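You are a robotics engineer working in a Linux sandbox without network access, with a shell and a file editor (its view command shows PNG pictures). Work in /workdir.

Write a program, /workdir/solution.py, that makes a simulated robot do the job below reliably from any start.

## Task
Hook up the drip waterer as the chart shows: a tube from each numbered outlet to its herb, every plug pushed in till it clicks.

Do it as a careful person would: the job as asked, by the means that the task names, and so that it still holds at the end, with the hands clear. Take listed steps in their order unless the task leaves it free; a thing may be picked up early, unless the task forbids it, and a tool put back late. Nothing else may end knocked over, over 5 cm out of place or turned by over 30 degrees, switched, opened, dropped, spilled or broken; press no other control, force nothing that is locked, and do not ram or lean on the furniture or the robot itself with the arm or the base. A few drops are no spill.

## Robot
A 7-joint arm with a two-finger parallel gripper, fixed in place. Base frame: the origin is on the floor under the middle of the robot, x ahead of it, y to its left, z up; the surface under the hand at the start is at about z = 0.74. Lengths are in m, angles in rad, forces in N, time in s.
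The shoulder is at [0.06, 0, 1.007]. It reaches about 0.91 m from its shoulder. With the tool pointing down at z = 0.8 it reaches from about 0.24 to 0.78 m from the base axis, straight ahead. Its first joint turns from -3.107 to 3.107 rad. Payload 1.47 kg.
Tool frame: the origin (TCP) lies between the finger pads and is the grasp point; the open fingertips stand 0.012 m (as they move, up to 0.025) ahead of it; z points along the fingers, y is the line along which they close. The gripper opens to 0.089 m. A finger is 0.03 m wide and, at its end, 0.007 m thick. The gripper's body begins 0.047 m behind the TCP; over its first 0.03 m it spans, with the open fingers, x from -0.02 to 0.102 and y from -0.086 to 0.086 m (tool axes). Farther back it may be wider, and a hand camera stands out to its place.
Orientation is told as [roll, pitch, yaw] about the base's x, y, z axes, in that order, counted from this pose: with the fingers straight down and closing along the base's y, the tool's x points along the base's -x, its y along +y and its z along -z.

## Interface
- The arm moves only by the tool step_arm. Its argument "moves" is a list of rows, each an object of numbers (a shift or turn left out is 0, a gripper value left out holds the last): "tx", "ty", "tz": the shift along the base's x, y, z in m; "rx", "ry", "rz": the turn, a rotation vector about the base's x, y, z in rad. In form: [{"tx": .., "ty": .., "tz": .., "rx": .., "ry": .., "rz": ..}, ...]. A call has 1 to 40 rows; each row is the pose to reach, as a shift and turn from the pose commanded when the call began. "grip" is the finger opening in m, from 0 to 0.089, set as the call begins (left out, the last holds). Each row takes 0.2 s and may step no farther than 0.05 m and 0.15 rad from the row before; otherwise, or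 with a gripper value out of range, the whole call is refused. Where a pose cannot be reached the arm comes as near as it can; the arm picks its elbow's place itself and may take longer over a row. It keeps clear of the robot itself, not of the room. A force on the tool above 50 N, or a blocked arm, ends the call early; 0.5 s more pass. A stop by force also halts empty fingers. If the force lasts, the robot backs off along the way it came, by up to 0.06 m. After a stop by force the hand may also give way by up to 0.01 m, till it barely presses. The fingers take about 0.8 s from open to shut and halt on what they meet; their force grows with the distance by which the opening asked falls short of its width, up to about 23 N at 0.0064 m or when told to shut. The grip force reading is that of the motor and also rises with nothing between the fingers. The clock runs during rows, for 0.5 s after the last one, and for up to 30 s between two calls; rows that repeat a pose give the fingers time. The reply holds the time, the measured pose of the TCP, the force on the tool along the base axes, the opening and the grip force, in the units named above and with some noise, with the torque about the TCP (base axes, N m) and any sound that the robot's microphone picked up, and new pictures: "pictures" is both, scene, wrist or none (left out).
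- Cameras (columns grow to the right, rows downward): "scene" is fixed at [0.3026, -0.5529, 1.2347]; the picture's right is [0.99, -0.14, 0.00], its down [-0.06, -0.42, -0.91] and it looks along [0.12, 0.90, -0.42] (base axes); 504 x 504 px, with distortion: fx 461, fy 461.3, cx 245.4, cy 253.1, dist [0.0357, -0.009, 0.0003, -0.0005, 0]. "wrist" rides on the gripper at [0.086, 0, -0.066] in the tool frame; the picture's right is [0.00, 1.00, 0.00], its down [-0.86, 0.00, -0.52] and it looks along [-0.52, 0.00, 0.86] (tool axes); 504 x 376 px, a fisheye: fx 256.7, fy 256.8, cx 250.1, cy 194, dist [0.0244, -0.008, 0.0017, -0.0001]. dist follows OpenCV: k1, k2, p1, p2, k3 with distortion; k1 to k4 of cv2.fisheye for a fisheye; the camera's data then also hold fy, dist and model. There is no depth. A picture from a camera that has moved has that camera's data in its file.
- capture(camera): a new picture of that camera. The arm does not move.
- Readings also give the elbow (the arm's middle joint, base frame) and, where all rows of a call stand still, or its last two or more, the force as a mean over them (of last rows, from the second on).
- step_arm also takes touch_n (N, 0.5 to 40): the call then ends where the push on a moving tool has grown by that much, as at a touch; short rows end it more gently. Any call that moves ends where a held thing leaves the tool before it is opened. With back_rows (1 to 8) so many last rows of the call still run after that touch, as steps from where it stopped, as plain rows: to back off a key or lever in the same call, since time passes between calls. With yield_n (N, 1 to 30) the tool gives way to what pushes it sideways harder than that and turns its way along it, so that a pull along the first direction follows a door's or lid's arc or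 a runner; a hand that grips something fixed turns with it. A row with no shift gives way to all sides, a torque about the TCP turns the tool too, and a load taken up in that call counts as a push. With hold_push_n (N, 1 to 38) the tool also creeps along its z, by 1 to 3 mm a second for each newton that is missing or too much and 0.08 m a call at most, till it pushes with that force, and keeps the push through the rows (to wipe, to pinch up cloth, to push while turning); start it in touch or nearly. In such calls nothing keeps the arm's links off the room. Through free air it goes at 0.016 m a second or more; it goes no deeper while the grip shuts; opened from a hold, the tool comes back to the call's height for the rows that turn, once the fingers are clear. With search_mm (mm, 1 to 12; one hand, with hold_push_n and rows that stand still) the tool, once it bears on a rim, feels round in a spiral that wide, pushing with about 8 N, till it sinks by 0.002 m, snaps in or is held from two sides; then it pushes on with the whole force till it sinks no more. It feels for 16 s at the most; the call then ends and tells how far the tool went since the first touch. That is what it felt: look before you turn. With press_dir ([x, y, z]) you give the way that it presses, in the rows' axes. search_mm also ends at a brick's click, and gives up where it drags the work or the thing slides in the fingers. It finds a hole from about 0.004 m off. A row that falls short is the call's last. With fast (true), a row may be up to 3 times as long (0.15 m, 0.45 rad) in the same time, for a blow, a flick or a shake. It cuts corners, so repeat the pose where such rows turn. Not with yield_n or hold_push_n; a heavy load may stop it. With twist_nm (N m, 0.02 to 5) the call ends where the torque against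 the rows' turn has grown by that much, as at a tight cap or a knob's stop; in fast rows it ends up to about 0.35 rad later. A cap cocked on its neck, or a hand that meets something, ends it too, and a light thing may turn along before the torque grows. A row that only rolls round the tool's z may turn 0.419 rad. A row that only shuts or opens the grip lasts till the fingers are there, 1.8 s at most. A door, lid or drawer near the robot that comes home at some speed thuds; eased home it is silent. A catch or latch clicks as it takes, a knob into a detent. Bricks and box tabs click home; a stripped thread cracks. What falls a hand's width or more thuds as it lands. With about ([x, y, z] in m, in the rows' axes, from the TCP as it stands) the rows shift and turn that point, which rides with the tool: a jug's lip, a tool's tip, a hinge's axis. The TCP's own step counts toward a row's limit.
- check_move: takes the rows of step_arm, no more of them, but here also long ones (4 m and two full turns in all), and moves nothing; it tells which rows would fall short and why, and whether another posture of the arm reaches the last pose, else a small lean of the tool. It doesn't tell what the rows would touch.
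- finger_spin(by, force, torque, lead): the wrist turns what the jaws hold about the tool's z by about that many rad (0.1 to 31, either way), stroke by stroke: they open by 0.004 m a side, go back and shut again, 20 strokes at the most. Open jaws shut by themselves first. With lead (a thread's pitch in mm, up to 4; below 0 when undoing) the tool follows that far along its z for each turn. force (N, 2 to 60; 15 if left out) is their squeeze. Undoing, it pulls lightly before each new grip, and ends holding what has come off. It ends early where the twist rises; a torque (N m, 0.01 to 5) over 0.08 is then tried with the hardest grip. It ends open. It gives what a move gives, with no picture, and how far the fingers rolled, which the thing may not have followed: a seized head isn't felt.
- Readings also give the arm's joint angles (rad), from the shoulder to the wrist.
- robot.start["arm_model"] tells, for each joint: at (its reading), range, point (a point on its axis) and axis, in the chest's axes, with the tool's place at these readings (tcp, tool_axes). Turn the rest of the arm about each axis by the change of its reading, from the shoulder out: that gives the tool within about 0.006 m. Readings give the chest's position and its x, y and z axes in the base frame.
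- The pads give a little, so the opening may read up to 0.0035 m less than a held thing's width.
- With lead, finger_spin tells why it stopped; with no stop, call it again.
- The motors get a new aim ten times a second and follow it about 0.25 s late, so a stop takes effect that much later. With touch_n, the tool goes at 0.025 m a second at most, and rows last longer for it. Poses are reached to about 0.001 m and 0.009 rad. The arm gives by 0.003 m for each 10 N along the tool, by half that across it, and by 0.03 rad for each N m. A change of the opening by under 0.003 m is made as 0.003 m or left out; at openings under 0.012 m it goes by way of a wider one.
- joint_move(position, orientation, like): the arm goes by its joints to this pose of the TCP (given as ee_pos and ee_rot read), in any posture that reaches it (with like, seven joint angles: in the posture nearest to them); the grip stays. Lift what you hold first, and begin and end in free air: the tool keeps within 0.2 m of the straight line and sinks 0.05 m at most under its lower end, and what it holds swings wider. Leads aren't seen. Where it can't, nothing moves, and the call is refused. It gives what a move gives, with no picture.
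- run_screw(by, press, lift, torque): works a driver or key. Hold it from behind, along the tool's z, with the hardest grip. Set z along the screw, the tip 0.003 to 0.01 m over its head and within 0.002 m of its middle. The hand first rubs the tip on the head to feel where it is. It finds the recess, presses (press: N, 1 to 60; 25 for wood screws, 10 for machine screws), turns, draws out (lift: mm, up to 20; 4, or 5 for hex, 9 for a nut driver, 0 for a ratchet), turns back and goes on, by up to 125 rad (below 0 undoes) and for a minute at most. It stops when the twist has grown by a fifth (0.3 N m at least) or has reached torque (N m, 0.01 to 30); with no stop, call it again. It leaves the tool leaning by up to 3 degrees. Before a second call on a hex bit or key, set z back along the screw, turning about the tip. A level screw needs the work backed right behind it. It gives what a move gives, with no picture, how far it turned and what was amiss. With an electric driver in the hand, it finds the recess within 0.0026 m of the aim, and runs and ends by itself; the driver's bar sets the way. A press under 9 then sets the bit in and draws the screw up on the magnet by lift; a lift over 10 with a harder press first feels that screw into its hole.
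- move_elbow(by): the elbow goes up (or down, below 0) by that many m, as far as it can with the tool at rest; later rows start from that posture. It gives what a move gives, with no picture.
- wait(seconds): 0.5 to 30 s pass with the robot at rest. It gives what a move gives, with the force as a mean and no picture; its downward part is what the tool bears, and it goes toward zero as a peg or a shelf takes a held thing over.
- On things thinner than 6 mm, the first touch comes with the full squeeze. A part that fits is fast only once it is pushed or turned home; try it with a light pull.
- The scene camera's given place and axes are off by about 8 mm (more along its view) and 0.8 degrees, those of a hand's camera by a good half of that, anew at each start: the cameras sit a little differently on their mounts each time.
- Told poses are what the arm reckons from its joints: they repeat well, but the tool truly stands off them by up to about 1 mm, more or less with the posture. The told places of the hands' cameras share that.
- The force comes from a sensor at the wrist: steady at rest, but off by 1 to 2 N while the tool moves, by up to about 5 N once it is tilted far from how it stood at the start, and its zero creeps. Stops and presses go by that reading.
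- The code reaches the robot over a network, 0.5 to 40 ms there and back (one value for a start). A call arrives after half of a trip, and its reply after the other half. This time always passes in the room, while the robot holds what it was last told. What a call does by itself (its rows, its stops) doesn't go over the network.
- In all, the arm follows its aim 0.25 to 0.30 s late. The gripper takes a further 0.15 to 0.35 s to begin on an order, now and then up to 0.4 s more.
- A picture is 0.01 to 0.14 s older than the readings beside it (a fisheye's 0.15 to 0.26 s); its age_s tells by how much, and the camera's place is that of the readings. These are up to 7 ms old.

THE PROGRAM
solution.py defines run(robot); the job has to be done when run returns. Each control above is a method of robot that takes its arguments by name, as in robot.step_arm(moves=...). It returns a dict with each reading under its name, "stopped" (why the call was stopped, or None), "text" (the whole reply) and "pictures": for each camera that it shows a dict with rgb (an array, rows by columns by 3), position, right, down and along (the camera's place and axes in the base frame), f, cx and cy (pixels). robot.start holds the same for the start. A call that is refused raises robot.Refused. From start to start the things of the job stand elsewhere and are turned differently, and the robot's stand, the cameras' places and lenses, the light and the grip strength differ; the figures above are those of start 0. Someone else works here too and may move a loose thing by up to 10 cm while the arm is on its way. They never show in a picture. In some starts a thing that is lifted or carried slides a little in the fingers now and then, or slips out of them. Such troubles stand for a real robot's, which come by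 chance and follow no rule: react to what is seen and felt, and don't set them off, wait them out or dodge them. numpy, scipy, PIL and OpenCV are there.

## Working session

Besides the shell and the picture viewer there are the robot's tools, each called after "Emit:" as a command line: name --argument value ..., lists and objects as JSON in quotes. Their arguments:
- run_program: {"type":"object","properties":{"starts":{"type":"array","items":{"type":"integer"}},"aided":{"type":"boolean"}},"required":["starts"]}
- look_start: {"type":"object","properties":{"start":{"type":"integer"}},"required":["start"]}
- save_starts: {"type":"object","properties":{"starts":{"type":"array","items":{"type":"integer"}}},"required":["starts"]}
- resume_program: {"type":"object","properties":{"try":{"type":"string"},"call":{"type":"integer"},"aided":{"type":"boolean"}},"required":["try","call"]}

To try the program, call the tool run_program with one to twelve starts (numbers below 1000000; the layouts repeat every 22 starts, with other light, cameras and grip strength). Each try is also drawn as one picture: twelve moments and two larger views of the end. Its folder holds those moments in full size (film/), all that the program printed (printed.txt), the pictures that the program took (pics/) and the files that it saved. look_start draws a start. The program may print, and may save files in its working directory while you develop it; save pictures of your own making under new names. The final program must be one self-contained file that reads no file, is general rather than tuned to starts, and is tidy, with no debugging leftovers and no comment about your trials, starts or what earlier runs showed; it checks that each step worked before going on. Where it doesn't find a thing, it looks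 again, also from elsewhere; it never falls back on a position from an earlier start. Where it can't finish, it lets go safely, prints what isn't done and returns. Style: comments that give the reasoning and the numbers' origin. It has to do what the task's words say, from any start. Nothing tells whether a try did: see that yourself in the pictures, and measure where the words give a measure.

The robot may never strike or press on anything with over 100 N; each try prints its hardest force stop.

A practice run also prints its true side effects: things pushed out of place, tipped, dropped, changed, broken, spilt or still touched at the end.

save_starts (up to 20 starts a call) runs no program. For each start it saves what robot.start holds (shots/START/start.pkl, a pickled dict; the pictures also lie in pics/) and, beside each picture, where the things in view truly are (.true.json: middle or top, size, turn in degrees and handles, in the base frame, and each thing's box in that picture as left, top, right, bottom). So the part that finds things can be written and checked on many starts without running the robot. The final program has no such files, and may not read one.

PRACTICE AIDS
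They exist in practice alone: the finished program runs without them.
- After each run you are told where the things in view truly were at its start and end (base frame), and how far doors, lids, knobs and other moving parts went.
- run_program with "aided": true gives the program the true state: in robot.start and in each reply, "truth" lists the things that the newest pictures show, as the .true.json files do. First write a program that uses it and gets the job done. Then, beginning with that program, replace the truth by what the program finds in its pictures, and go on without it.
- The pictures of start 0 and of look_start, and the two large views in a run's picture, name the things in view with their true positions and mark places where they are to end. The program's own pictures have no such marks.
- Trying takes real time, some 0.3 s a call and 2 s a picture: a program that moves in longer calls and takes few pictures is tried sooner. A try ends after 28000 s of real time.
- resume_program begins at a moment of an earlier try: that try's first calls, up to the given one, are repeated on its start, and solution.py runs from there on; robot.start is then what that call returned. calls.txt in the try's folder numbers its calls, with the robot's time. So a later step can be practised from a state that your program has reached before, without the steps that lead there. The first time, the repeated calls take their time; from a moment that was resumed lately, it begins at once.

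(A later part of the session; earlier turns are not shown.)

```bash
cd /workdir && cat src/e_tubes.py src/f_chart.py src/g_grasp.py
```

```text
# ---------------------------------------------------------------- tubes

class Tracer:
    """Follows tubes through a block of space in which each cell tells how far the views agree on 'dark line'."""
    LAYER = 0.004
    LAYERS = range(-24, 26)     # above the table, and below it for loops that hang over its edge
    STEPS = 70
    STRIDE = TUBE_LENGTH / STEPS
    FLOOR = TABLE + TUBE_R

    def __init__(self, survey, boxes):
        self.survey = survey
        self.cost = np.empty((len(self.LAYERS),) + survey.SHAPE, np.uint8)
        cells = survey.point(np.moveaxis(np.indices(survey.SHAPE), 0, -1), 0.0)
        solid = np.zeros(survey.SHAPE, bool)
        for box in boxes:
            u, v, _ = np.moveaxis(box.frame.to_local(cells), -1, 0)
            solid |= (u > CUBE - 0.002) & (u < box.depth) & (np.abs(v) < box.width / 2)
        beyond = ~survey.on_table() & (survey.frame.to_local(cells)[..., 0] < -0.15)
        self.floor = self.FLOOR + beyond * self.LAYERS[0] * self.LAYER
        for cost, k in zip(self.cost, self.LAYERS):
            doubt, count = survey.level('no_tube', self.FLOOR + k * self.LAYER)
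            # Where no view can tell, a tube is neither likely nor ruled out.
            cost[:] = 255 * np.where(solid, 1, np.sqrt((doubt * count + 0.3 * 0.3) / (count + 0.3)))

    def cost_at(self, points):
        cell = self.survey.cell(points)
        layer = (points[..., 2] - self.FLOOR) / self.LAYER - self.LAYERS[0]
        return ndimage.map_coordinates(self.cost, [layer, cell[..., 0], cell[..., 1]], float, order=1, mode='nearest') / 255

    def floor_at(self, points):
        return ndimage.map_coordinates(self.floor, self.survey.cell(points).T, order=0, mode='nearest')

    def follow(self, start, targets):
        """Beam search from a plug's rear: cost and path of one tube's length to each target, and last to anywhere."""
        stride = self.STRIDE
        turns, tilts = (a.ravel() * DEG for a in np.meshgrid([0, 6, -6, 13, -13, 22, -22], [0, 9, -9]))
        bending = 1.0 * (turns / (22 * DEG)) ** 2 + 0.12 * (tilts / (9 * DEG)) ** 2
        ends = np.array([plug.rear for plug in targets + [start]])
        ends[:, 2] = np.maximum(ends[:, 2], self.floor_at(ends))
        pos = ends[-1:]
        yaw, pitch, cost = np.array([start.heading + np.pi]), np.array([-start.pitch]), np.zeros(1)
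        history, arrivals = [(pos, None)], {}
        for step in range(1, self.STEPS + 6):
            parent = np.repeat(np.arange(len(pos)), len(turns))
            yaw, pitch = (yaw[:, None] + turns).ravel(), (pitch[:, None] + tilts).ravel()
            way = np.c_[np.cos(yaw) * np.cos(pitch), np.sin(yaw) * np.cos(pitch), np.sin(pitch)]
            new = pos[parent] + stride * way
            sunk = np.maximum(self.floor_at(new) - new[:, 2], 0)
            pitch[sunk > 0] = 0.0
            new[:, 2] += sunk
            doubt = (self.cost_at(new) + self.cost_at((new + pos[parent]) / 2)) / 2
            cost = (cost[parent] + np.tile(bending, len(pos)) + doubt + 2 * doubt ** 2 + 2 * np.abs(new[:, 2] - self.FLOOR)
                    + 99 * (sunk > stride))
            # Of paths that reach the same spot in the same direction only the cheapest goes on, and of those
            # in one neighbourhood only a few dozen, which leaves room for a tube that shows badly for a while.
            order = np.argsort(cost)
            order = order[cost[order] < cost.min() + 40]
            key = np.round(np.c_[new[order] / [0.0035, 0.0035, 0.008], yaw[order] / 0.25]).astype(np.int64)
            order = order[np.sort(np.unique(key @ [10 ** 9, 10 ** 6, 10 ** 3, 1], return_index=True)[1])]
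            region = np.round(new[order, :2] / 0.03).astype(np.int64) @ [1000, 1]
            by_region = np.argsort(region, kind='stable')
            rank = np.arange(len(order)) - np.searchsorted(region[by_region], region[by_region])
            keep = order[np.sort(by_region[rank < 40])[:900]]
            pos, yaw, pitch, cost = new[keep], yaw[keep], pitch[keep], cost[keep]
            history.append((pos, parent[keep]))
            if step == self.STEPS:
                arrivals[len(targets)] = (cost.min(), step, cost.argmin())
            if step >= self.STEPS - 6:
                for k, target in enumerate(targets):
                    gap = ends[k] - pos
                    left = gap @ ahead(target.heading)
                    total = (cost * self.STEPS / step + (gap @ left_of(target.heading) / 0.002) ** 2 + (gap[:, 2] / 0.006) ** 2
                             + (wrap(yaw - target.heading) / 0.35) ** 2 + 99 * (np.abs(left) > 0.6 * stride)
                             + ((step * stride + left - TUBE_LENGTH) / 0.007) ** 2)
                    best = total.argmin()
                    if total[best] < arrivals.get(k, (np.inf,))[0]:
                        arrivals[k] = (total[best], step, best)
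        results = []
        for k in range(len(targets) + 1):
            total, step, index = arrivals[k]
            path = []
            for points, parent in history[step::-1]:
                path.append(points[index])
                index = None if parent is None else parent[index]
            results.append((total, np.array(path[::-1])))
        return results


def pairings(items):
    if not items:
        yield []
    for k in range(1, len(items)):
        for rest in pairings(items[1:k] + items[k + 1:]):
            yield [(items[0], items[k])] + rest


def link_plugs(tracer, plugs, bias):
    """Pairs the plugs up by their tubes and turns each the right way round. `bias[a, b]` adds to a pair's cost."""
    lost = 110      # a tube that is there costs 25 to 60; beyond this a trace says no more than 'not found'
    ends = []
    for k, plug in enumerate(plugs):
        options = [] if plug.hidden else [plug] if plug.socket else [plug, plug.reversed()]
        # The tube's end is the one where the dark goes on beyond the length of a stem.
        doubts = [tracer.cost_at(p.rear - np.array([0.008, 0.012, 0.016])[:, None] * p.axis).mean()
                  - 0.2 * (p is plug and plug.way_known) for p in options]
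        ends += [(k, p, 40 * (doubt - min(doubts))) for p, doubt in zip(options, doubts) if doubt < min(doubts) + 0.3]
    found = [tracer.follow(end, [p for _, p, _ in ends]) for _, end, _ in ends]
    links = {pair: [(99 * lost,)] for pair in itertools.combinations(range(len(plugs)), 2)}
    for a, (k, end, doubt) in enumerate(ends):
        for b, (m, other, other_doubt) in enumerate(ends):
            if k < m:
                (there, path), (back, back_path) = found[a][b], found[b][a]
                cost, path = min(there, back) + min(abs(there - back), 8) / 2, path if there <= back else back_path[::-1]
                paths = (path, path[::-1]) if cost < lost else (found[a][-1][1], found[b][-1][1])
                # However badly it shows, a tube can't span more than its length.
                cost = min(cost, lost) + lost * (norm(end.rear - other.rear) > TUBE_LENGTH + 0.02)
                links[k, m].append((cost + doubt + other_doubt, end, other, *paths))
        cost, path = found[a][-1]
        unseen = Plug(path[-1] + (path[-1] - path[-2]) * (COLLAR + BODY / 2) / tracer.STRIDE, bearing(path[-1] - path[-3]))
        for m in range(k + 1, len(plugs)):
            if plugs[m].hidden:
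                links[k, m].append((min(cost + 20, lost) + doubt, end, unseen, path, path[::-1]))
    links = {pair: min(options, key=lambda option: option[0]) for pair, options in links.items()}
    ranked = sorted((sum(links[pair][0] + bias[pair] for pair in pairing), pairing)
                    for pairing in pairings(list(range(len(plugs)))))
    for total, pairing in ranked[::-1]:
        for a, b in pairing:
            plugs[a].regret[plugs[b]] = plugs[b].regret[plugs[a]] = total - ranked[0][0]
    for a, b in ranked[0][1]:
        cost, first, second, path, back_path = links[a, b]
        for plug, end, mate, points in ((plugs[a], first, plugs[b], path), (plugs[b], second, plugs[a], back_path)):
            plug.centre, plug.heading, plug.pitch, plug.mate, plug.tube = end.centre, end.heading, end.pitch, mate, points
            plug.cost = cost  #dbg


# ---------------------------------------------------------------- the chart and the labels

def hue_of(colour, white):
    """Colour against the white beside it, without its brightness."""
    shares = np.asarray(colour) / white
    return shares / shares.sum()


def chart_colours(view, row):
    """The swatch that each of the chart's lines ends in, from the first line down; None if it can't be read."""
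    # The picture is straightened onto a plane about where the chart leans, 0.33 behind the sockets.
    up, left = np.meshgrid(np.arange(0.25, -0.25, -0.00125), np.arange(0.4, -0.4, -0.00125), indexing='ij')
    rgb = view.sample(view.rgb, row.to_base(np.stack([0.33 + 0.45 * up, left, TABLE + 0.2 + 0.9 * up], -1)))
    rgb = cv2.GaussianBlur(rgb, (0, 0), 1.0)
    paper = cv2.blur(cv2.morphologyEx(rgb, cv2.MORPH_CLOSE, disc(41)), (9, 9)) + 1
    shares = rgb / paper
    coloured = (np.ptp(shares, axis=-1) > 0.2 * shares.max(-1)) & (np.ptp(paper, axis=-1) < 0.3 * paper.max(-1))
    labels, _ = ndimage.label(ndimage.binary_opening(coloured, np.ones((3, 3))))
    places, hues = [], []
    for k, window in enumerate(ndimage.find_objects(labels)):
        spot = labels[window] == k + 1
        if 14 < spot.shape[0] < 50 and 7 < spot.shape[1] < spot.shape[0] and spot.mean() > 0.6:
            places.append(np.array([(w.start + w.stop) / 2 for w in window]))
            hues.append(hue_of(np.median(shares[window][ndimage.binary_erosion(spot)], axis=0), 1.0))
    # The lines are numbered 1 to 5 from the top: an evenly spaced column of five upright, unlike swatches.
    for first, last in itertools.permutations(places, 2):
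        way = (last - first) / 4
        if 20 < way[0] < 70 and abs(way[1]) < 0.4 * way[0]:
            gaps = norm(first + np.arange(5)[:, None, None] * way - np.array(places))
            column = np.array(hues)[gaps.argmin(1)]
            if gaps.min(1).max() < 0.22 * way[0] and np.ptp(column, axis=0).max() > 0.15:
                return column
    return None


def tag_colour(views, socket):
    """The colour tag at the left end of the white label, 0.07 by 0.022, that sits above a herb's socket."""
    up, left = np.meshgrid(np.arange(55, 5, -1) * 0.001, np.arange(55, -55, -1) * 0.001, indexing='ij')
    points = socket.box.frame.to_base(np.stack([np.full_like(up, CUBE), left + socket.offset, up + SOCKET_Z], -1))
    readings = []
    for view in views:
        way = points[25, 20] - view.pos
        facing = way @ ahead(socket.heading) / norm(way) ** 2
        if facing > 0.4 and view.sample(view.seen, points[10:40, 5:95]).min() > 0.5:
            rgb = view.sample(view.rgb, points)
            white = cv2.blur(cv2.dilate(rgb.min(-1), np.ones((1, 3))), (69, 21))[15:36, 51:72]
            row, column = np.add(np.unravel_index(white.argmax(), white.shape), (15, 51))
            paper = np.percentile(rgb[row - 9:row + 10, column - 30:column + 30], 85, axis=(0, 1))
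            tag = np.median(rgb[row - 6:row + 7, column - 43:column - 36], axis=(0, 1))
            readings.append((facing, hue_of(tag, paper)))
    return max(readings, key=lambda r: r[0])[1] if readings else None


def match_herbs(swatches, tags):
    """For each line of the chart the index of its herb; None unless every tag is clearly nearest to one swatch."""
    if swatches is None or any(tag is None for tag in tags):
        return None
    gaps = norm(swatches[:, None] - np.array(tags))
    ranked = sorted((gaps[range(5), order].sum(), order) for order in itertools.permutations(range(5)))
    clear = ranked[1][0] - ranked[0][0] > 0.05 and gaps[range(5), ranked[0][1]].max() < 0.15
    return ranked[0][1] if clear else None


# ---------------------------------------------------------------- grasps

TIP = 0.025             # how far the nearly shut fingertips stand ahead of the TCP
PAD = 0.015             # half a finger's width
FINGER = 0.007          # its thickness
PLUG_GAP = 0.021        # the opening with which the fingers come down round a plug
TUBE_GAP = 0.014        # and round a tube
TWIST = 0.22            # how far a plug is twisted to and fro as it goes in


def hand_points(opening):
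    """Points over the fingers, their links, the palm and the camera, in the tool frame."""
    half = opening / 2
    blocks = [((-PAD, PAD), (half, half + FINGER), (-0.014, TIP)), ((-0.011, 0.011), (half, half + 0.012), (-0.014, 0.01)),
              ((-0.035, 0.035), (0.0, 0.049), (-0.12, -0.047)), ((0.072, 0.105), (0.0, 0.022), (-0.095, -0.055))]
    for t in np.linspace(0, 1, 5):
        y, z = half + 0.012 + t * (0.048 - half), -0.014 - t * 0.026
        blocks.append(((-0.008, 0.008), (y, y), (z, z)))
    points = np.concatenate([list(itertools.product(*[np.linspace(a, b, int((b - a) / 0.015) + 2) for a, b in block]))
                             for block in blocks])
    return np.r_[points, points * [1, -1, 1]]


HAND = hand_points(PLUG_GAP)
OPEN_HAND = hand_points(WIDE_OPEN)


def room_for(hand, pose, boxes):
    return min(box.distance(pose.pos + hand @ pose.axes.T, from_above=True).min() for box in boxes)


def strain(pose):
    """0 for an easy pose, 1 or more for one that the arm can't take."""
    stretch = pose.stretch()    # the arm's own limits are 0.11 and 0.65
    return max(0.0, (stretch - 0.55) / 0.08, (0.24 - stretch) / 0.1, (abs(pose.wrist_turn()) - 2.4) / 0.4)


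def awkwardness(pose, boxes):
    """Cost of bringing the hand down to a pose, infinite if it would touch a box or is out of reach."""
    if strain(pose) >= 1:
        return np.inf
    room = room_for(HAND, pose, boxes)
    return np.inf if room < 0.003 else strain(pose) ** 2 + max(0.0, 1 - room / 0.01)


def lowest_tip(axes):
    """Height of the fingertips' lowest corner over the TCP."""
    return min(np.array([x, y * (PLUG_GAP / 2 + FINGER), TIP]) @ axes[2] for x in (-PAD, PAD) for y in (-1, 1))


def pinch_pose(point, heading, lean, roll, tip_z):
    """The pads' lowest corner is `tip_z` high, and the middle of their ends is over the line through `point`."""
    pose = Pose(point, heading, lean, roll)
    up = attitude(heading, 0.0, roll) @ [0, 0, -1]
    return pose.shifted(up * (tip_z - point[2] - lowest_tip(pose.axes)) / up[2] - ahead(heading) * TIP * np.sin(lean))


def lies_well(plug):
    """Neither hanging over the table's edge nor standing on end."""
    return plug.centre[2] > TABLE - 0.002 and abs(plug.pitch) < 16 * DEG


class Hold:
    """Where a plug sits between the pads: its shoulder in the tool frame, and the lean at which it is level."""

    def __init__(self, pose, plug):
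        self.shoulder = (plug.shoulder - pose.pos) @ pose.axes * [1, 0, 1]
        self.lean = pose.lean - plug.pitch

    def pose_for(self, shoulder, heading, roll=0.0):
        pose = Pose(shoulder, heading, self.lean, roll)
        return pose.shifted(-pose.axes @ self.shoulder)

    def match(self, view):
        """Shifts the plug to where its outline shows between the fingers; returns the contrast across that outline."""
        axis, aside = np.array([np.cos(self.lean), 0, np.sin(self.lean)]), np.array([0.0, 1.0, 0.0])
        eye = (view.pos - view.tool_pos) @ view.tool_axes
        points, outward = [], []
        for along, radius, offsets in ((STEM, 0.002, (0, 0.0006, 0.0012)), (0, PLUG_R, (0.0043, 0.005, 0.0057, 0.0064))):
            # The ends of stem and body are seen from ahead, so each shows up to its lower edge.
            centre = self.shoulder + along * axis
            lower = np.cross(axis, aside) * np.tanh(50 * (eye - centre) @ axis / norm(eye - centre))
            points += [centre + y * aside + np.sqrt(radius ** 2 - y * y) * lower for y in np.r_[offsets, np.negative(offsets)]]
            outward += [axis] * (2 * len(offsets))
        for along, side in itertools.product((0.0045, 0.0065, 0.0085), (-aside, aside)):
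            points.append(self.shoulder + along * axis + STEM_R * side)
            outward.append(side)
        shifts = (np.arange(-0.012, 0.012, 0.0003)[:, None, None] * axis
                  + np.arange(-0.002, 0.0021, 0.0002)[:, None] * aside).reshape(-1, 1, 3)
        # In the colour channel that is lowest against the wood, black and orange are both dark.
        image = cv2.GaussianBlur((view.rgb / view.wood).min(-1).astype(np.float32), (0, 0), 0.7)
        inside, outside = (view.sample(image, view.tool_pos + (points + shifts + gap * np.array(outward)) @ view.tool_axes.T)
                           for gap in (-0.0006, 0.0006))
        contrast = np.clip(outside - inside, 0, 1).mean(1)
        best = np.argmax(contrast - 4 * norm(shifts[:, 0]))
        say('in hand', round(contrast[best], 2), (shifts[best, 0] @ axis * 1000).round(1), (shifts[best, 0, 1] * 1000).round(1))  #dbg
        if contrast[best] > 0.1:
            self.shoulder = self.shoulder + shifts[best, 0]
        return contrast[best]

    def lower(self, drop, axes):
        """The plug turned out lower in the hand by `drop`. It moves along the line of sight, which pictures leave open."""
        sight = (self.shoulder - CAMERA_IN_TOOL) * [1, 0, 1]
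        self.shoulder = self.shoulder - sight * drop / (axes @ sight)[2]


def insertion_roll(hold, socket, boxes):
    """The roll about the plug's axis that suits a socket best, with room to twist either way, and its cost."""
    options = []
    for roll in np.array([0, 12, -12, 24, -24, 36, -36]) * DEG:
        # The pads end 0.002 behind the shoulder, so the hand is tried a little short of home.
        poses = [hold.pose_for(socket.mouth - ahead(socket.heading) * 0.004, socket.heading, roll + twist)
                 for twist in (-TWIST, TWIST)]
        options.append((max(awkwardness(pose, boxes) for pose in poses) + 0.6 * abs(roll), roll))
        if options[-1][0] < 0.7 and roll == 0:
            break
    return min(options)


def plan_plug_grasp(plug, socket, boxes):
    """Cost and pose of the grasp from which the plug can go into the socket: camera ahead, hand leaning back."""
    best = (np.inf, None)
    for lean in np.array([18, 25, 32, 39]) * DEG:
        point = plug.shoulder - ahead(plug.heading) * (PAD * np.cos(lean) + 0.002)
        tip_z = max(plug.centre[2] - PLUG_R, TABLE) + 0.0008
        poses = [pinch_pose(point, plug.heading, lean, roll, tip_z) for roll in np.array([0, 9, -9]) * DEG]
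        cost, pose = min(((awkwardness(p, boxes) + 3 * abs(p.roll) + 2 * (lean - 18 * DEG), p) for p in poses),
                         key=lambda option: option[0])
        if cost < best[0]:
            cost += insertion_roll(Hold(pose, plug), socket, boxes)[0]
            best = min(best, (cost, pose), key=lambda option: option[0])
    return best


def plan_pinch(point, heading, boxes, leans, rolls, tip_z):
    """Cost and pose of a grasp that only serves to move something; the camera may face either way."""
    poses = [pinch_pose(point, way, lean * DEG, roll * DEG, tip_z)
             for way in (heading, wrap(heading + np.pi)) for lean in leans for roll in rolls]
    return min(((awkwardness(p, boxes) + abs(p.lean) + 2 * abs(p.roll) + 0.05 * abs(p.wrist_turn()), p) for p in poses),
               key=lambda option: option[0])


class Clutter:
    """Everything on the table but one plug and the first `own` metres of its tube, as seen from above."""

    def __init__(self, plugs, plug, own):
        points = []
        for other in plugs:
            if other is not plug:
                outline = [other.centre + other.axis * s + left_of(other.heading) * t
                           for s in (-0.01, -0.003, 0.003, 0.01) for t in (-0.005, 0.005)]
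                points.append(np.array(outline + [other.centre + other.axis * s for s in (-0.018, 0.016, 0.021)]))
            # Each plug answers for its half of the tube, where the trace from it is surest.
            tube = other.tube[:Tracer.STEPS // 2 + 3]
            along = np.r_[np.arange(len(tube)), np.arange(len(tube) - 1) + 0.5] * Tracer.STRIDE
            from_plug = along if other is plug else TUBE_LENGTH - along if other is plug.mate else along + own
            points.append(np.concatenate([tube, (tube[1:] + tube[:-1]) / 2])[from_plug >= own])
        self.points = np.concatenate(points)
        self.tree = cKDTree(self.points[:, :2])

    def overlaid(self, plug, along):
        """True if fingers that come down round the top of a plug, `along` ahead of its middle, would land on something."""
        u, v, z = np.abs(Frame(plug.centre + along * ahead(plug.heading), plug.heading).to_local(self.points)).T
        across = (v < PLUG_R) & (plug.centre[2] < TABLE + PLUG_R + 0.003)
        raised = (v < PLUG_GAP / 2 + FINGER + TUBE_R) & (z > plug.centre[2] + 0.005)
        return bool(((u < PAD + TUBE_R) & (across | raised)).any())

    def room(self, centres, headings, spots=(-0.016, -0.007, 0.002, 0.011)):
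        """Free width on either side of a plug lying there, or of a piece of tube."""
        ways = np.stack([np.cos(headings), np.sin(headings)], -1)
        points = np.asarray(centres)[..., None, :2] + np.array(spots)[:, None] * ways[..., None, :]
        return self.tree.query(points)[0].min(-1) - TUBE_R


def free_width(view, plug):
    """How far to either side of a plug the bare table reaches, in a picture taken from straight above it."""
    along, aside = np.arange(-0.023, 0.022, 0.001), np.arange(-0.03, 0.0301, 0.0005)
    points = Frame(plug.centre, plug.heading).grid(along, aside, plug.centre[2] - 0.002)
    taken = np.maximum(view.sample(view.rubber, points), view.sample(view.orange, points)) > 0.5
    taken &= np.abs(aside) > PLUG_GAP / 2       # nearer in lie the plug itself and its deep shadow
    return np.abs(aside)[ndimage.binary_opening(taken, np.ones((3, 3))).any(0)].min(initial=0.03)


def lies_reversed(view, plug):
    """True if, seen from close above, the tube leaves the end that was taken for the stem and not the other."""
    def runs_on(end):
        fans = [end.rear - np.arange(0.006, 0.026, 0.002)[:, None] * ahead(end.heading + turn) for turn in np.linspace(-0.5, 0.5, 11)]
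        return view.sample(view.rubber, np.array(fans)).mean(1).max()
    return runs_on(plug.reversed()) > runs_on(plug) + 0.5


def dragged(chain, shifts):
    """Where a chain of points ends up when its first one is pulled along each of the shifts."""
    chains = np.repeat(chain[None, :, :2], len(shifts), axis=0)
    lengths = norm(np.diff(chain, axis=0))
    for _ in range(20):
        chains[:, 0] += shifts[:, :2] / 20
        for k, length in enumerate(lengths):
            link = chains[:, k + 1] - chains[:, k]
            chains[:, k + 1] = chains[:, k] + link * (length / np.maximum(norm(link), 1e-6))[:, None]
    return chains
```

```bash
cd /workdir && cat src/h_bench.py
```

```text
# ---------------------------------------------------------------- what is where

class Setback(Exception):
    """A step didn't work out: the hand has to let go, and the bench has to be looked over again."""


class Bench:
    # Camera places (u, v) in the row's frame. They are staggered, so that no tube runs along all baselines.
    SWEEP = [(0.0, 0.28), (-0.14, 0.22), (-0.22, 0.03), (0.03, -0.05), (-0.12, -0.25), (0.02, -0.38)]
    SECOND_LOOK = [(-0.16, -0.45), (-0.30, -0.20), (-0.07, 0.08), (-0.30, 0.25), (-0.10, 0.45)]

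    def __init__(self, arm):
        self.arm, self.mount, self.boxes = arm, np.zeros(6), make_boxes()
        self.row = None         # frame at the middle outlet, facing the row of boxes
        self.partner = {}       # the socket at the other end of each socket's tube, by the chart
        self.plugs = []
        self.survey = self.to_edge = None

    def view(self):
        if 'wrist' not in self.arm.reply['pictures']:
            self.arm.shift([0, 0, 0], rest=1, pictures='wrist')
        return View(self.arm.reply, self.mount)

    def look(self, camera, heading, lean, least=0.26):
        """A picture with open fingers from as near to a place of the camera as the arm gets with ease."""
        pose = Pose(camera, heading, lean)
        pose = pose.shifted(-pose.axes @ CAMERA_IN_TOOL).within_reach(least, 0.61)
        while pose.pos[2] < FREE_Z and room_for(OPEN_HAND, pose, self.boxes) < 0.025:
            pose = pose.shifted(0.01 * UP).within_reach(least, 0.61)
        if not self.arm.travel(pose, rest=2, grip=WIDE_OPEN, pictures='wrist'):
            self.arm.unwind()
            if not self.arm.travel(pose, rest=2, grip=WIDE_OPEN, pictures='wrist'):
                self.arm.shift([0, 0, 0], rest=2, pictures='wrist')
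        return self.view()

    def sweep(self, spots, z=1.10):
        """Pictures from several places, each tilted so that the sockets stay inside its upper edge."""
        self.arm.unwind()
        places = [self.row.to_base([u, v, z]) for u, v in spots]
        order = range(len(spots))[::1 if norm(places[0] - self.arm.pos) < norm(places[-1] - self.arm.pos) else -1]
        return [self.look(places[k], self.row.heading, np.arctan2(0.09 - spots[k][0], z - 0.81) - 10 * DEG) for k in order]

    def find_row(self):
        """The tubes lie in front of the boxes and along them, which tells where to look for those."""
        frame, here = tube_bundle(self.view()), bearing(self.arm.pos - SHOULDER)
        for swing in (0, -0.8, 0.8, -1.6, 1.6, -2.2):
            if frame is None:
                heading = np.clip(here + swing, -2.2, 2.2)
                frame = tube_bundle(self.look(at_height(SHOULDER + 0.45 * ahead(heading), 1.2), heading, 12 * DEG))
            if frame is not None:
                views = [self.look(frame.to_base([0.12, 0, 1.2]), frame.heading, 12 * DEG)]
                frame = tube_bundle(views[0]) or frame
                self.row = Frame(frame.to_base([0.14, 0, 0]), frame.heading)
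                if self.place_boxes(views + self.sweep([(0, -0.2), (0, 0.2)], 1.17), views):
                    ends = sorted((s.mouth for s in self.sockets), key=lambda p: p @ left_of(self.row.heading))
                    self.row = Frame(self.boxes[0].frame.origin, bearing(ends[-1] - ends[0]) - np.pi / 2)
                    return views
                frame = None
        raise Setback('the waterer and the herb boxes were not found')

    def place_boxes(self, views, kept=None):
        for spots in ([], [(0.02, -0.3), (0.04, 0.0), (0.02, 0.3)], [(0.09, 0.25), (0.1, -0.02), (0.09, -0.3)]):
            views = views + (self.sweep(spots, 1.15) if spots else [])
            if find_boxes(views, self.row, self.boxes):
                if kept is not None:
                    kept[:] = views
                return True
        return False

    @property
    def sockets(self):
        return [socket for box in self.boxes for socket in box.sockets]

    def study(self):
        """The first look round: the boxes, the camera's own place, the tubes and the chart."""
        high = self.find_row()
        views = self.sweep(self.SWEEP)
        for _ in range(2):
            plugs = find_plugs(Survey(views, self.row), self.inside_a_box)
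            if len(plugs) >= 5:
                self.mount = calibrate(high + views, plugs, self.mount)
        say('mount', self.mount.round(4))  #dbg
        self.take_stock(views)
        self.read_chart(views)

    def read_chart(self, views):
        outlets, herbs = self.sockets[:5], self.sockets[5:]
        for v, z, lean in ((0.0, 1.27, 58), (-0.12, 1.25, 62), (0.12, 1.22, 62), (-0.25, 1.27, 58)):
            for herb in herbs:
                if tag_colour(views, herb) is None or v:
                    # With the hand turned sideways the wide picture takes in the label, also close to the base.
                    camera = herb.box.frame.to_base([-0.14, herb.offset + v / 4, 1.04])
                    side = np.sign((camera - SHOULDER) @ left_of(herb.heading)) or 1
                    views = views + [self.look(camera, herb.heading + side * np.pi / 2, 12 * DEG)]
            swatches = chart_colours(self.look(self.row.to_base([0, v, z]), self.row.heading, lean * DEG), self.row)
            order = match_herbs(swatches, [tag_colour(views, herb) for herb in herbs])
            if order:
                for outlet, k in zip(outlets, order):
                    herbs[k].name = f'the herb of {outlet.name}'
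                    self.partner.update({outlet: herbs[k], herbs[k]: outlet})
                return
        raise Setback('the chart could not be matched with the labels')

    def inside_a_box(self, point):
        """The labels' red and orange tags are no plugs."""
        return min(box.distance(point) for box in self.boxes) < 0.004

    def take_stock(self, views=None):
        """Finds the boxes, all ten plugs and the tubes between them anew."""
        if not views:
            self.arm.wait(3)        # a tube that was let go goes on sliding for a moment
            views = self.sweep(self.SWEEP)
        if not self.place_boxes(views):
            raise Setback('the boxes were not found again')
        for more in ([], self.SECOND_LOOK):
            views = views + (self.sweep(more, 1.05) if more else [])
            self.survey = Survey(views, self.row)
            for socket in self.sockets:
                socket.plugged = unexplained_orange(views, socket.seated_plug(), []) > (0.25 if socket.plugged else 0.6)
                socket.clicked = socket.clicked and socket.plugged
            plugs = [socket.seated_plug() for socket in self.sockets if socket.plugged]
            plugs += find_plugs(self.survey, self.inside_a_box, plugs, 10 - len(plugs))
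            if len(plugs) < (7 if more else 10):
                continue
            while len(plugs) < 10:
                plugs.append(Plug(self.row.origin, 0.0))
                plugs[-1].hidden = True
            link_plugs(Tracer(self.survey, self.boxes), plugs, self.recognise(plugs))
            if more or min(sorted(plug.regret.values())[1] for plug in plugs) > 25:
                break
        else:
            raise Setback(f'only {len(plugs)} of the ten plugs were found')
        self.old = self.plugs  #dbg
        self.plugs = plugs
        self.to_edge = ndimage.distance_transform_edt(self.survey.on_table()) * self.survey.STEP
        keep('stock', self, plugs)  #dbg

    def recognise(self, plugs):
        """What the last look says against each pair of plugs being one tube's, given that most things stay put."""
        def move_cost(old, new):
            way = norm(old.centre - new.centre)
            if old.socket or new.socket:
                return 0 if old.socket is new.socket else 200
            if old.hidden or new.hidden:
                return 40
            return 60 * way if old.handled else min(40 * min(way / 0.008, 1) ** 2 + 300 * way, 100)

        def least(costs):
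            return costs[linear_sum_assignment(costs)].sum()

        if not self.plugs:
            return np.zeros((10, 10))
        costs = np.array([[move_cost(old, new) for new in plugs] for old in self.plugs], float)
        same = np.array([[costs[i, k] + least(np.delete(np.delete(costs, i, 0), k, 1)) for k in range(10)]
                         for i in range(10)]) - least(costs)
        for old, k in zip(self.plugs, linear_sum_assignment(costs)[1]):
            plug = plugs[k]
            if plug.hidden and old.hidden:
                plug.troubles = old.troubles
            elif norm(old.centre - plug.centre) < 0.012 and abs(np.sin(old.heading - plug.heading)) < 0.4:
                if np.cos(old.heading - plug.heading) < 0:
                    plug.heading, plug.pitch = wrap(plug.heading + np.pi), -plug.pitch
                plug.troubles, plug.way_known = old.troubles, True
        regrets = np.array([[min(old.regret.get(mate, np.inf), 200) if old is not mate else np.inf for mate in self.plugs]
                            for old in self.plugs])
        # A wrong pairing changes two pairs at least, so each of them carries half.
        return (same[:, None, :, None] + same[None, :, None, :] + regrets[:, :, None, None]).min((0, 1)) / 2

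    def edge_distance(self, points):
        return ndimage.map_coordinates(self.to_edge, np.moveaxis(self.survey.cell(np.atleast_2d(points)), -1, 0), order=1)

    def open_links(self):
        """The outlets that have no tube to their herb yet."""
        linked = [plug.socket for plug in self.plugs if plug.socket and plug.mate.socket is self.partner[plug.socket]
                  and plug.socket.clicked and plug.mate.socket.clicked]
        return [outlet for outlet in self.sockets[:5] if outlet not in linked]
```

```bash
cd /workdir && sed -n 1,240p src/i_job.py
```

```text
# ---------------------------------------------------------------- the job

CARRY_Z = TABLE + 0.105     # of a carried plug: over the tubes that arch down from the sockets, and the rims
ROOM = PLUG_GAP / 2 + FINGER
RESTING = CUBE / 2 + STEM_R + 0.0018    # of a stem on a cube over the hole; the plug tips up a little at the touch


class Job:
    def __init__(self, robot):
        self.arm = Arm(robot)
        self.bench = Bench(self.arm)

    # -------- choosing

    def hindrance(self, plug, socket):
        """0 for a plug that can be taken as it lies, 1 if it has to be moved first."""
        bench = self.bench
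        if (plug.hidden or plug.troubles or not lies_well(plug) or bench.edge_distance(plug.centre)[0] < 0.015
                or plan_plug_grasp(plug, socket, bench.boxes)[1] is None):
            return 1.0
        room = Clutter(bench.plugs, plug, 0.06).room(plug.centre, plug.heading)
        return float(np.clip((ROOM + 0.004 - room) / 0.01, 0, 1))

    def choose(self):
        """The next plug and its socket. A tube that has been begun is finished first."""
        bench = self.bench
        for plug in bench.plugs:
            if plug.mate.socket and not plug.socket and not bench.partner[plug.mate.socket].plugged:
                return plug, bench.partner[plug.mate.socket]
        spans = {outlet: bench.partner[outlet].mouth - outlet.mouth for outlet in bench.sockets[:5]
                 if not (outlet.plugged or bench.partner[outlet].plugged)}
        # Long links go first: they have the least slack for finding a way past the loops of others.
        long = [outlet for outlet in spans if norm(spans[outlet]) > 0.22]
        loose = [plug for plug in bench.plugs if not (plug.socket or plug.mate.socket)]
        out = {plug: -bench.row.to_local(plug.tube)[:, 0].mean() for plug in loose}
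        options = []
        for outlet in long or spans:
            span, herb = spans[outlet], bench.partner[outlet]
            # Of links to the same side, the one whose outlet is nearest to that side leads; the fuller side is begun.
            alike = [other for other in long or spans if spans[other] @ span > 0]
            if any((other.mouth - outlet.mouth) @ span > 0 for other in alike):
                continue
            # The plugs keep their sides, so that the tube hangs in an open U.
            plugs = sorted((plug for plug in loose if (plug.centre - plug.mate.centre) @ span > 0), key=out.get)
            for rank, plug in enumerate(plugs):
                # The long links take the tubes nearest the boxes, which would else be left under their loops.
                # They take them from the outside in, so that no loop sweeps a loose tube before it.
                beyond = rank + 1 - len(long)
                cost = max(0.5 * beyond, -0.2 * beyond) if long else norm(plug.centre - herb.mouth)
                cost += 0.7 * self.hindrance(plug, herb) + 0.2 * min(plug.troubles, 6) - 0.3 * len(alike) - norm(span)
                options.append((cost, plug, herb))
        if not options:
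            raise Setback('the tubes do not lead where they should')
        return min(options, key=lambda option: option[0])[1:]

    def misplaced(self):
        """A plug that sits in a socket without having clicked, or at the wrong end of a tube."""
        for plug in self.bench.plugs:
            if plug.socket and (not plug.socket.clicked or plug.socket.box is self.bench.boxes[0]
                                and plug.mate.socket not in (None, self.bench.partner[plug.socket])):
                return plug
        return None

    # -------- taking hold and letting go

    def look_down_at(self, point, pose, pictures=2):
        """Close pictures of a point: one from the side for its height, the last from straight above."""
        aside = 0.08 * ahead(self.bench.row.heading) * (1 if norm((point - SHOULDER)[:2]) < 0.36 else -1)
        camera = at_height(point, max(TABLE + 0.235, point[2] + 0.2))
        return [self.bench.look(camera + shift, pose.heading, max(pose.lean, 10 * DEG), 0.18) for shift in (aside, 0)[-pictures:]]

    def look_closely(self, plug, pose):
        """Places a plug exactly, and returns the picture from above it."""
        views = self.look_down_at(plug.centre, pose)
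        seen, share = fit_plug(views, plug, [other for other in self.bench.plugs if other is not plug and not other.hidden])
        say('close', round(share, 2), ((seen.centre - plug.centre) * 1000).round(1), 'z %.1f turn %.0f pitch %.0f' % ((seen.centre[2] - TABLE) * 1000, wrap(seen.heading - plug.heading) / DEG, seen.pitch / DEG))  #dbg
        if share < 0.55 or norm((seen.centre - plug.centre)[:2]) > 0.012 or abs(wrap(seen.heading - plug.heading)) > 0.4:
            raise Setback('a plug is no longer where it was')
        plug.centre, plug.heading, plug.pitch = seen.centre, seen.heading, seen.pitch
        return views[-1]

    def pinch(self, pose, gap, widths, touch):
        """Comes down round something, if `touch` as far as the table, and grips it. True if it is as wide as given."""
        arm, up = self.arm, attitude(pose.heading, 0.0, pose.roll) @ [0, 0, -1]
        over = pose.shifted(up * 0.03)
        if not (arm.move(over.at_height(max(arm.pos[2], over.pos[2])).within_reach(0.14, 0.65), rest=4, grip=gap)
                and arm.move(over, pose.shifted(up * 0.012), pace=0.025, rest=1)):
            return False
        goal = pose.shifted(-up * 0.005 * touch)
        arm.move(goal, pace=0.0015, touch_n=3)
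        if (arm.pos - pose.pos) @ up > 0.002:       # the force reading alone may have jumped
            arm.move(goal, pace=0.001, touch_n=3)
        say('touch', ((arm.pos - pose.pos) * 1000).round(1), bool(arm.reply['stopped']))  #dbg
        if (arm.pos - pose.pos) @ up > 0.002 or norm(arm.pos - pose.pos) > 0.007:
            return False
        if touch:
            arm.shift(up * 0.0008)
        arm.shift([0, 0, 0], grip=0.0)
        say('grip', arm.opening)  #dbg
        return widths[0] < arm.opening < widths[1]

    def let_go(self):
        """Opens just enough to clear what was held, and rises."""
        arm = self.arm
        if arm.opening < PLUG_GAP - 0.003:
            arm.shift([0, 0, 0], grip=PLUG_GAP + 0.001 if arm.opening > 0.009 else TUBE_GAP)
        pose = arm.pose
        if pose.pos[2] < FREE_Z - 0.005:
            clear = pose.shifted(attitude(pose.heading, 0.0, pose.roll) @ [0, 0, -0.03])
            arm.move(clear, clear.at_height(max(FREE_Z, clear.pos[2])).within_reach(), pace=0.03)

    def take(self, plug, socket):
        """Grips a plug for its socket and returns how it sits in the hand."""
        boxes = self.bench.boxes
        view = self.look_closely(plug, plan_plug_grasp(plug, socket, boxes)[1])
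        plug.troubles += 1
        if lies_reversed(view, plug) or not lies_well(plug) or free_width(view, plug) < ROOM - 0.001:
            say('unfit', lies_reversed(view, plug), lies_well(plug), free_width(view, plug))  #dbg
            raise Setback('a plug could not be gripped where it lay')
        # Heights from pictures are good to about 0.004, so a plug within that is taken to lie flat on the table.
        flat = plug.centre[2] < TABLE + PLUG_R + 0.004
        if flat:
            plug.centre[2], plug.pitch = TABLE + PLUG_R, plug.pitch * (abs(plug.pitch) > 9 * DEG)
        pose = plan_plug_grasp(plug, socket, boxes)[1]
        say('free', free_width(view, plug), pose and 'lean %.0f roll %.0f stretch %.2f' % (pose.lean / DEG, pose.roll / DEG, pose.stretch()))  #dbg
        plug.handled = plug.mate.handled = True
        if pose is None or not self.pinch(pose, PLUG_GAP, (0.013, 0.0162), flat):
            raise Setback('a plug could not be gripped where it lay')
        plug.troubles = 0
        if flat:    # the fingers have just touched the table, which tells its true height
            plug.centre[2] += self.arm.pos[2] - pose.pos[2]
        return Hold(self.arm.pose, plug)

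    def spot_cost(self, plug, centres, headings, own):
        """How poor a place on the table is for taking a plug up again."""
        bench = self.bench
        centres = np.c_[centres[:, :2], np.full(len(centres), TABLE + PLUG_R)]
        out = centres - SHOULDER
        reach = norm(out[:, :2])
        room = Clutter(bench.plugs, plug, own).room(centres, headings)
        shortfalls = [(0.04 - room) * 25, np.minimum((ROOM + 0.007 - room) * 150, 1.5),
                      (0.085 - np.min([box.distance(centres, from_above=True) for box in bench.boxes], axis=0)) * 25,
                      (0.05 - bench.edge_distance(centres)) * 40, (0.27 - reach) * 30, (reach - 0.72) * 15,
                      (np.abs(wrap(bearing(out) - headings)) - 2.2) * 2]
        if plug.mate.socket:
            shortfalls.append((norm(centres - plug.mate.rear) - 0.52) * 50)
        return np.maximum(shortfalls, 0).sum(0)

    def clear_spot(self, plug):
        """Cost, shift and turn to a better place. A tube gives way to the side, but springs back lengthwise."""
        shifts = Frame([0, 0, 0], plug.heading).grid(*[np.arange(-0.16, 0.161, 0.01)] * 2, 0.0).reshape(-1, 3)
        turns = np.arctan(shifts @ left_of(plug.heading) / 0.18)
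        costs = (self.spot_cost(plug, plug.centre + shifts, plug.heading + turns, 0.3) + 3 * norm(shifts)
                 + 3 * np.abs(shifts @ ahead(plug.heading)) + plug.troubles * (norm(shifts) < 0.025))
        best = costs.argmin()
        return costs[best], shifts[best], turns[best]

    def set_down(self, pose, over):
        """Takes what is held over to a pose on the table, `over` metres above it, and lowers it there."""
        arm = self.arm
        arm.move(arm.pose.at_height(max(arm.pos[2], pose.pos[2] + over)), pace=0.01, touch_n=8)
        arm.move(pose.at_height(arm.pos[2]), pace=0.02, touch_n=8)
        # The fingertips stay 0.003 off the table, which is as well as its height is known.
        floor = max(pose.pos[2] + 0.001, TABLE + 0.003 - lowest_tip(arm.axes))
        arm.move(arm.pose.at_height(floor + 0.008), pace=0.01, touch_n=5)
        arm.move(arm.pose.at_height(floor), pace=0.002, touch_n=3)

    def lifts(self, plug):
        """Ways of picking a plug out by its top, each as its cost and the action. Such a grip clears the tubes beside it."""
        bench = self.bench
        if plug.hidden or abs(plug.pitch) > 20 * DEG or min(norm(p.centre - plug.centre) for p in bench.plugs if p is not plug) < 0.024:
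            return
        clutter = Clutter(bench.plugs, plug, 0.36)
        # With the fingers over only one end of the body, they also miss a tube that lies across its other end.
        for along in (0.0, 0.018, -0.018):
            point = plug.centre + along * ahead(plug.heading)
            cost, pose = plan_pinch(point, plug.heading, bench.boxes, (0,), (0,), plug.centre[2] - 0.0018)
            cost += 0.3 * bool(along) + 2 * clutter.overlaid(plug, along) + 0.8 * (plug.troubles > 1) + self.clear_spot(plug)[0]
            yield cost, functools.partial(self.move_by_top, plug, pose, along)

    def pulls(self, plug):
        """Ways of dragging a plug clear by its tube, each as its cost and the action."""
        bench, tube, mate = self.bench, plug.tube, plug.mate
        clutter, stations = Clutter(bench.plugs, plug, TUBE_LENGTH), np.arange(3, min(len(tube), Tracer.STEPS) - 4)
        onward = bearing(tube[stations + 2] - tube[stations - 2])
        rooms = clutter.room(tube[stations], onward, (-0.012, 0, 0.012)) - FINGER
        costs = (200 * np.maximum(TUBE_GAP / 2 + 0.003 - rooms, 0) + 0.012 * stations
                 + 9 * ((tube[stations, 2] > TABLE + 0.022) | (bench.edge_distance(tube[stations]) < 0.015)))
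        shifts = Frame([0, 0, 0], 0.0).grid(*[np.arange(-0.28, 0.281, 0.02)] * 2, 0.0).reshape(-1, 3)
        for stretch in np.array_split(np.arange(len(stations)), 9):
            best = stretch[costs[stretch].argmin()]
            k, way = stations[best], onward[best]
            cost, pose = plan_pinch(at_height(tube[k], TABLE + TUBE_R), way, bench.boxes, (0, 20, 40), (0,), TABLE + 0.0008)
            if cost + costs[best] > 9:
                continue
            ends, along = tube[k] + shifts, shifts @ ahead(way)
            chains = dragged(np.r_[tube[k:0:-2], [plug.rear, plug.centre]], shifts)
            barred = ((along < -0.2 * norm(shifts)) | (norm(chains[:, -1] - plug.centre[:2]) < 0.025)
                      | (bench.edge_distance(ends) < 0.02)
                      | (np.min([box.distance(ends, True) for box in bench.boxes], axis=0) < 0.07)
                      | np.array([strain(pose.shifted(shift)) > 0.9 for shift in shifts]))
            spots = self.spot_cost(plug, chains[:, -1], bearing(chains[:, -1] - chains[:, -2]), TUBE_LENGTH) + 3 * norm(shifts)
            if mate.socket:
                barred |= norm(ends - mate.rear) > TUBE_LENGTH - k * Tracer.STRIDE - 0.02
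            else:   # the rest of the tube is pushed along before the hand
                pushed = mate.centre + np.maximum(along, 0)[:, None] * ahead(mate.heading) * 0.7 + shifts * 0.3
                spots += 0.5 * self.spot_cost(mate, pushed, np.full(len(shifts), mate.heading), TUBE_LENGTH)
            spots += 9 * barred
            gap = float(np.clip(2 * rooms[best] - 0.006, TUBE_GAP, PLUG_GAP))
            yield (cost + costs[best] + spots.min() + 0.4,
                   functools.partial(self.move_by_tube, plug, tube[k], pose, gap, shifts[spots.argmin()]))

    def rearrange(self, plug):
        """Moves a plug that can't be taken as it lies to where it can; after repeated failures, by the next best way."""
        options = sorted((option for option in [*self.lifts(plug), *self.pulls(plug)] if option[0] < 9), key=lambda o: o[0])
        say('rearrange', plug.troubles, [(round(float(c), 2), a.args[2] if len(a.args) == 3 else int(np.argmin(norm(plug.tube - a.args[1])))) for c, a in options])  #dbg
        plug.troubles += 1
        if not options:
            raise Setback('a plug lies where the hand can reach neither it nor its tube')
        options[max(plug.troubles - 2, 0) % len(options)][1]()

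    def move_by_top(self, plug, pose, along):
        self.look_closely(plug, pose)
        heading = plug.heading + np.pi * (np.cos(pose.heading - plug.heading) < 0)
        if plug.centre[2] < TABLE + PLUG_R + 0.002:
            plug.centre[2] = TABLE + PLUG_R
        pose = pinch_pose(plug.centre + along * ahead(plug.heading), heading, 0.0, 0.0, plug.centre[2] - 0.0018)
        plug.handled = plug.mate.handled = True
        if not self.pinch(pose, PLUG_GAP, (0.011, 0.022), False):
            raise Setback('a plug could not be picked out')
        _, shift, turn = self.clear_spot(plug)
        say('by top', self.bench.row.axes @ shift, round(turn / DEG))  #dbg
        self.set_down(Pose(pose.pos + shift + UP * (TABLE + PLUG_R - plug.centre[2]), heading + turn), 0.025)
        plug.centre, plug.heading, plug.troubles = at_height(plug.centre + shift, TABLE + PLUG_R), plug.heading + turn, 0

    def move_by_tube(self, plug, point, pose, gap, shift):
        view = self.look_down_at(point, pose, 1)[0]
        aside = np.arange(-0.009, 0.0091, 0.0005)
```

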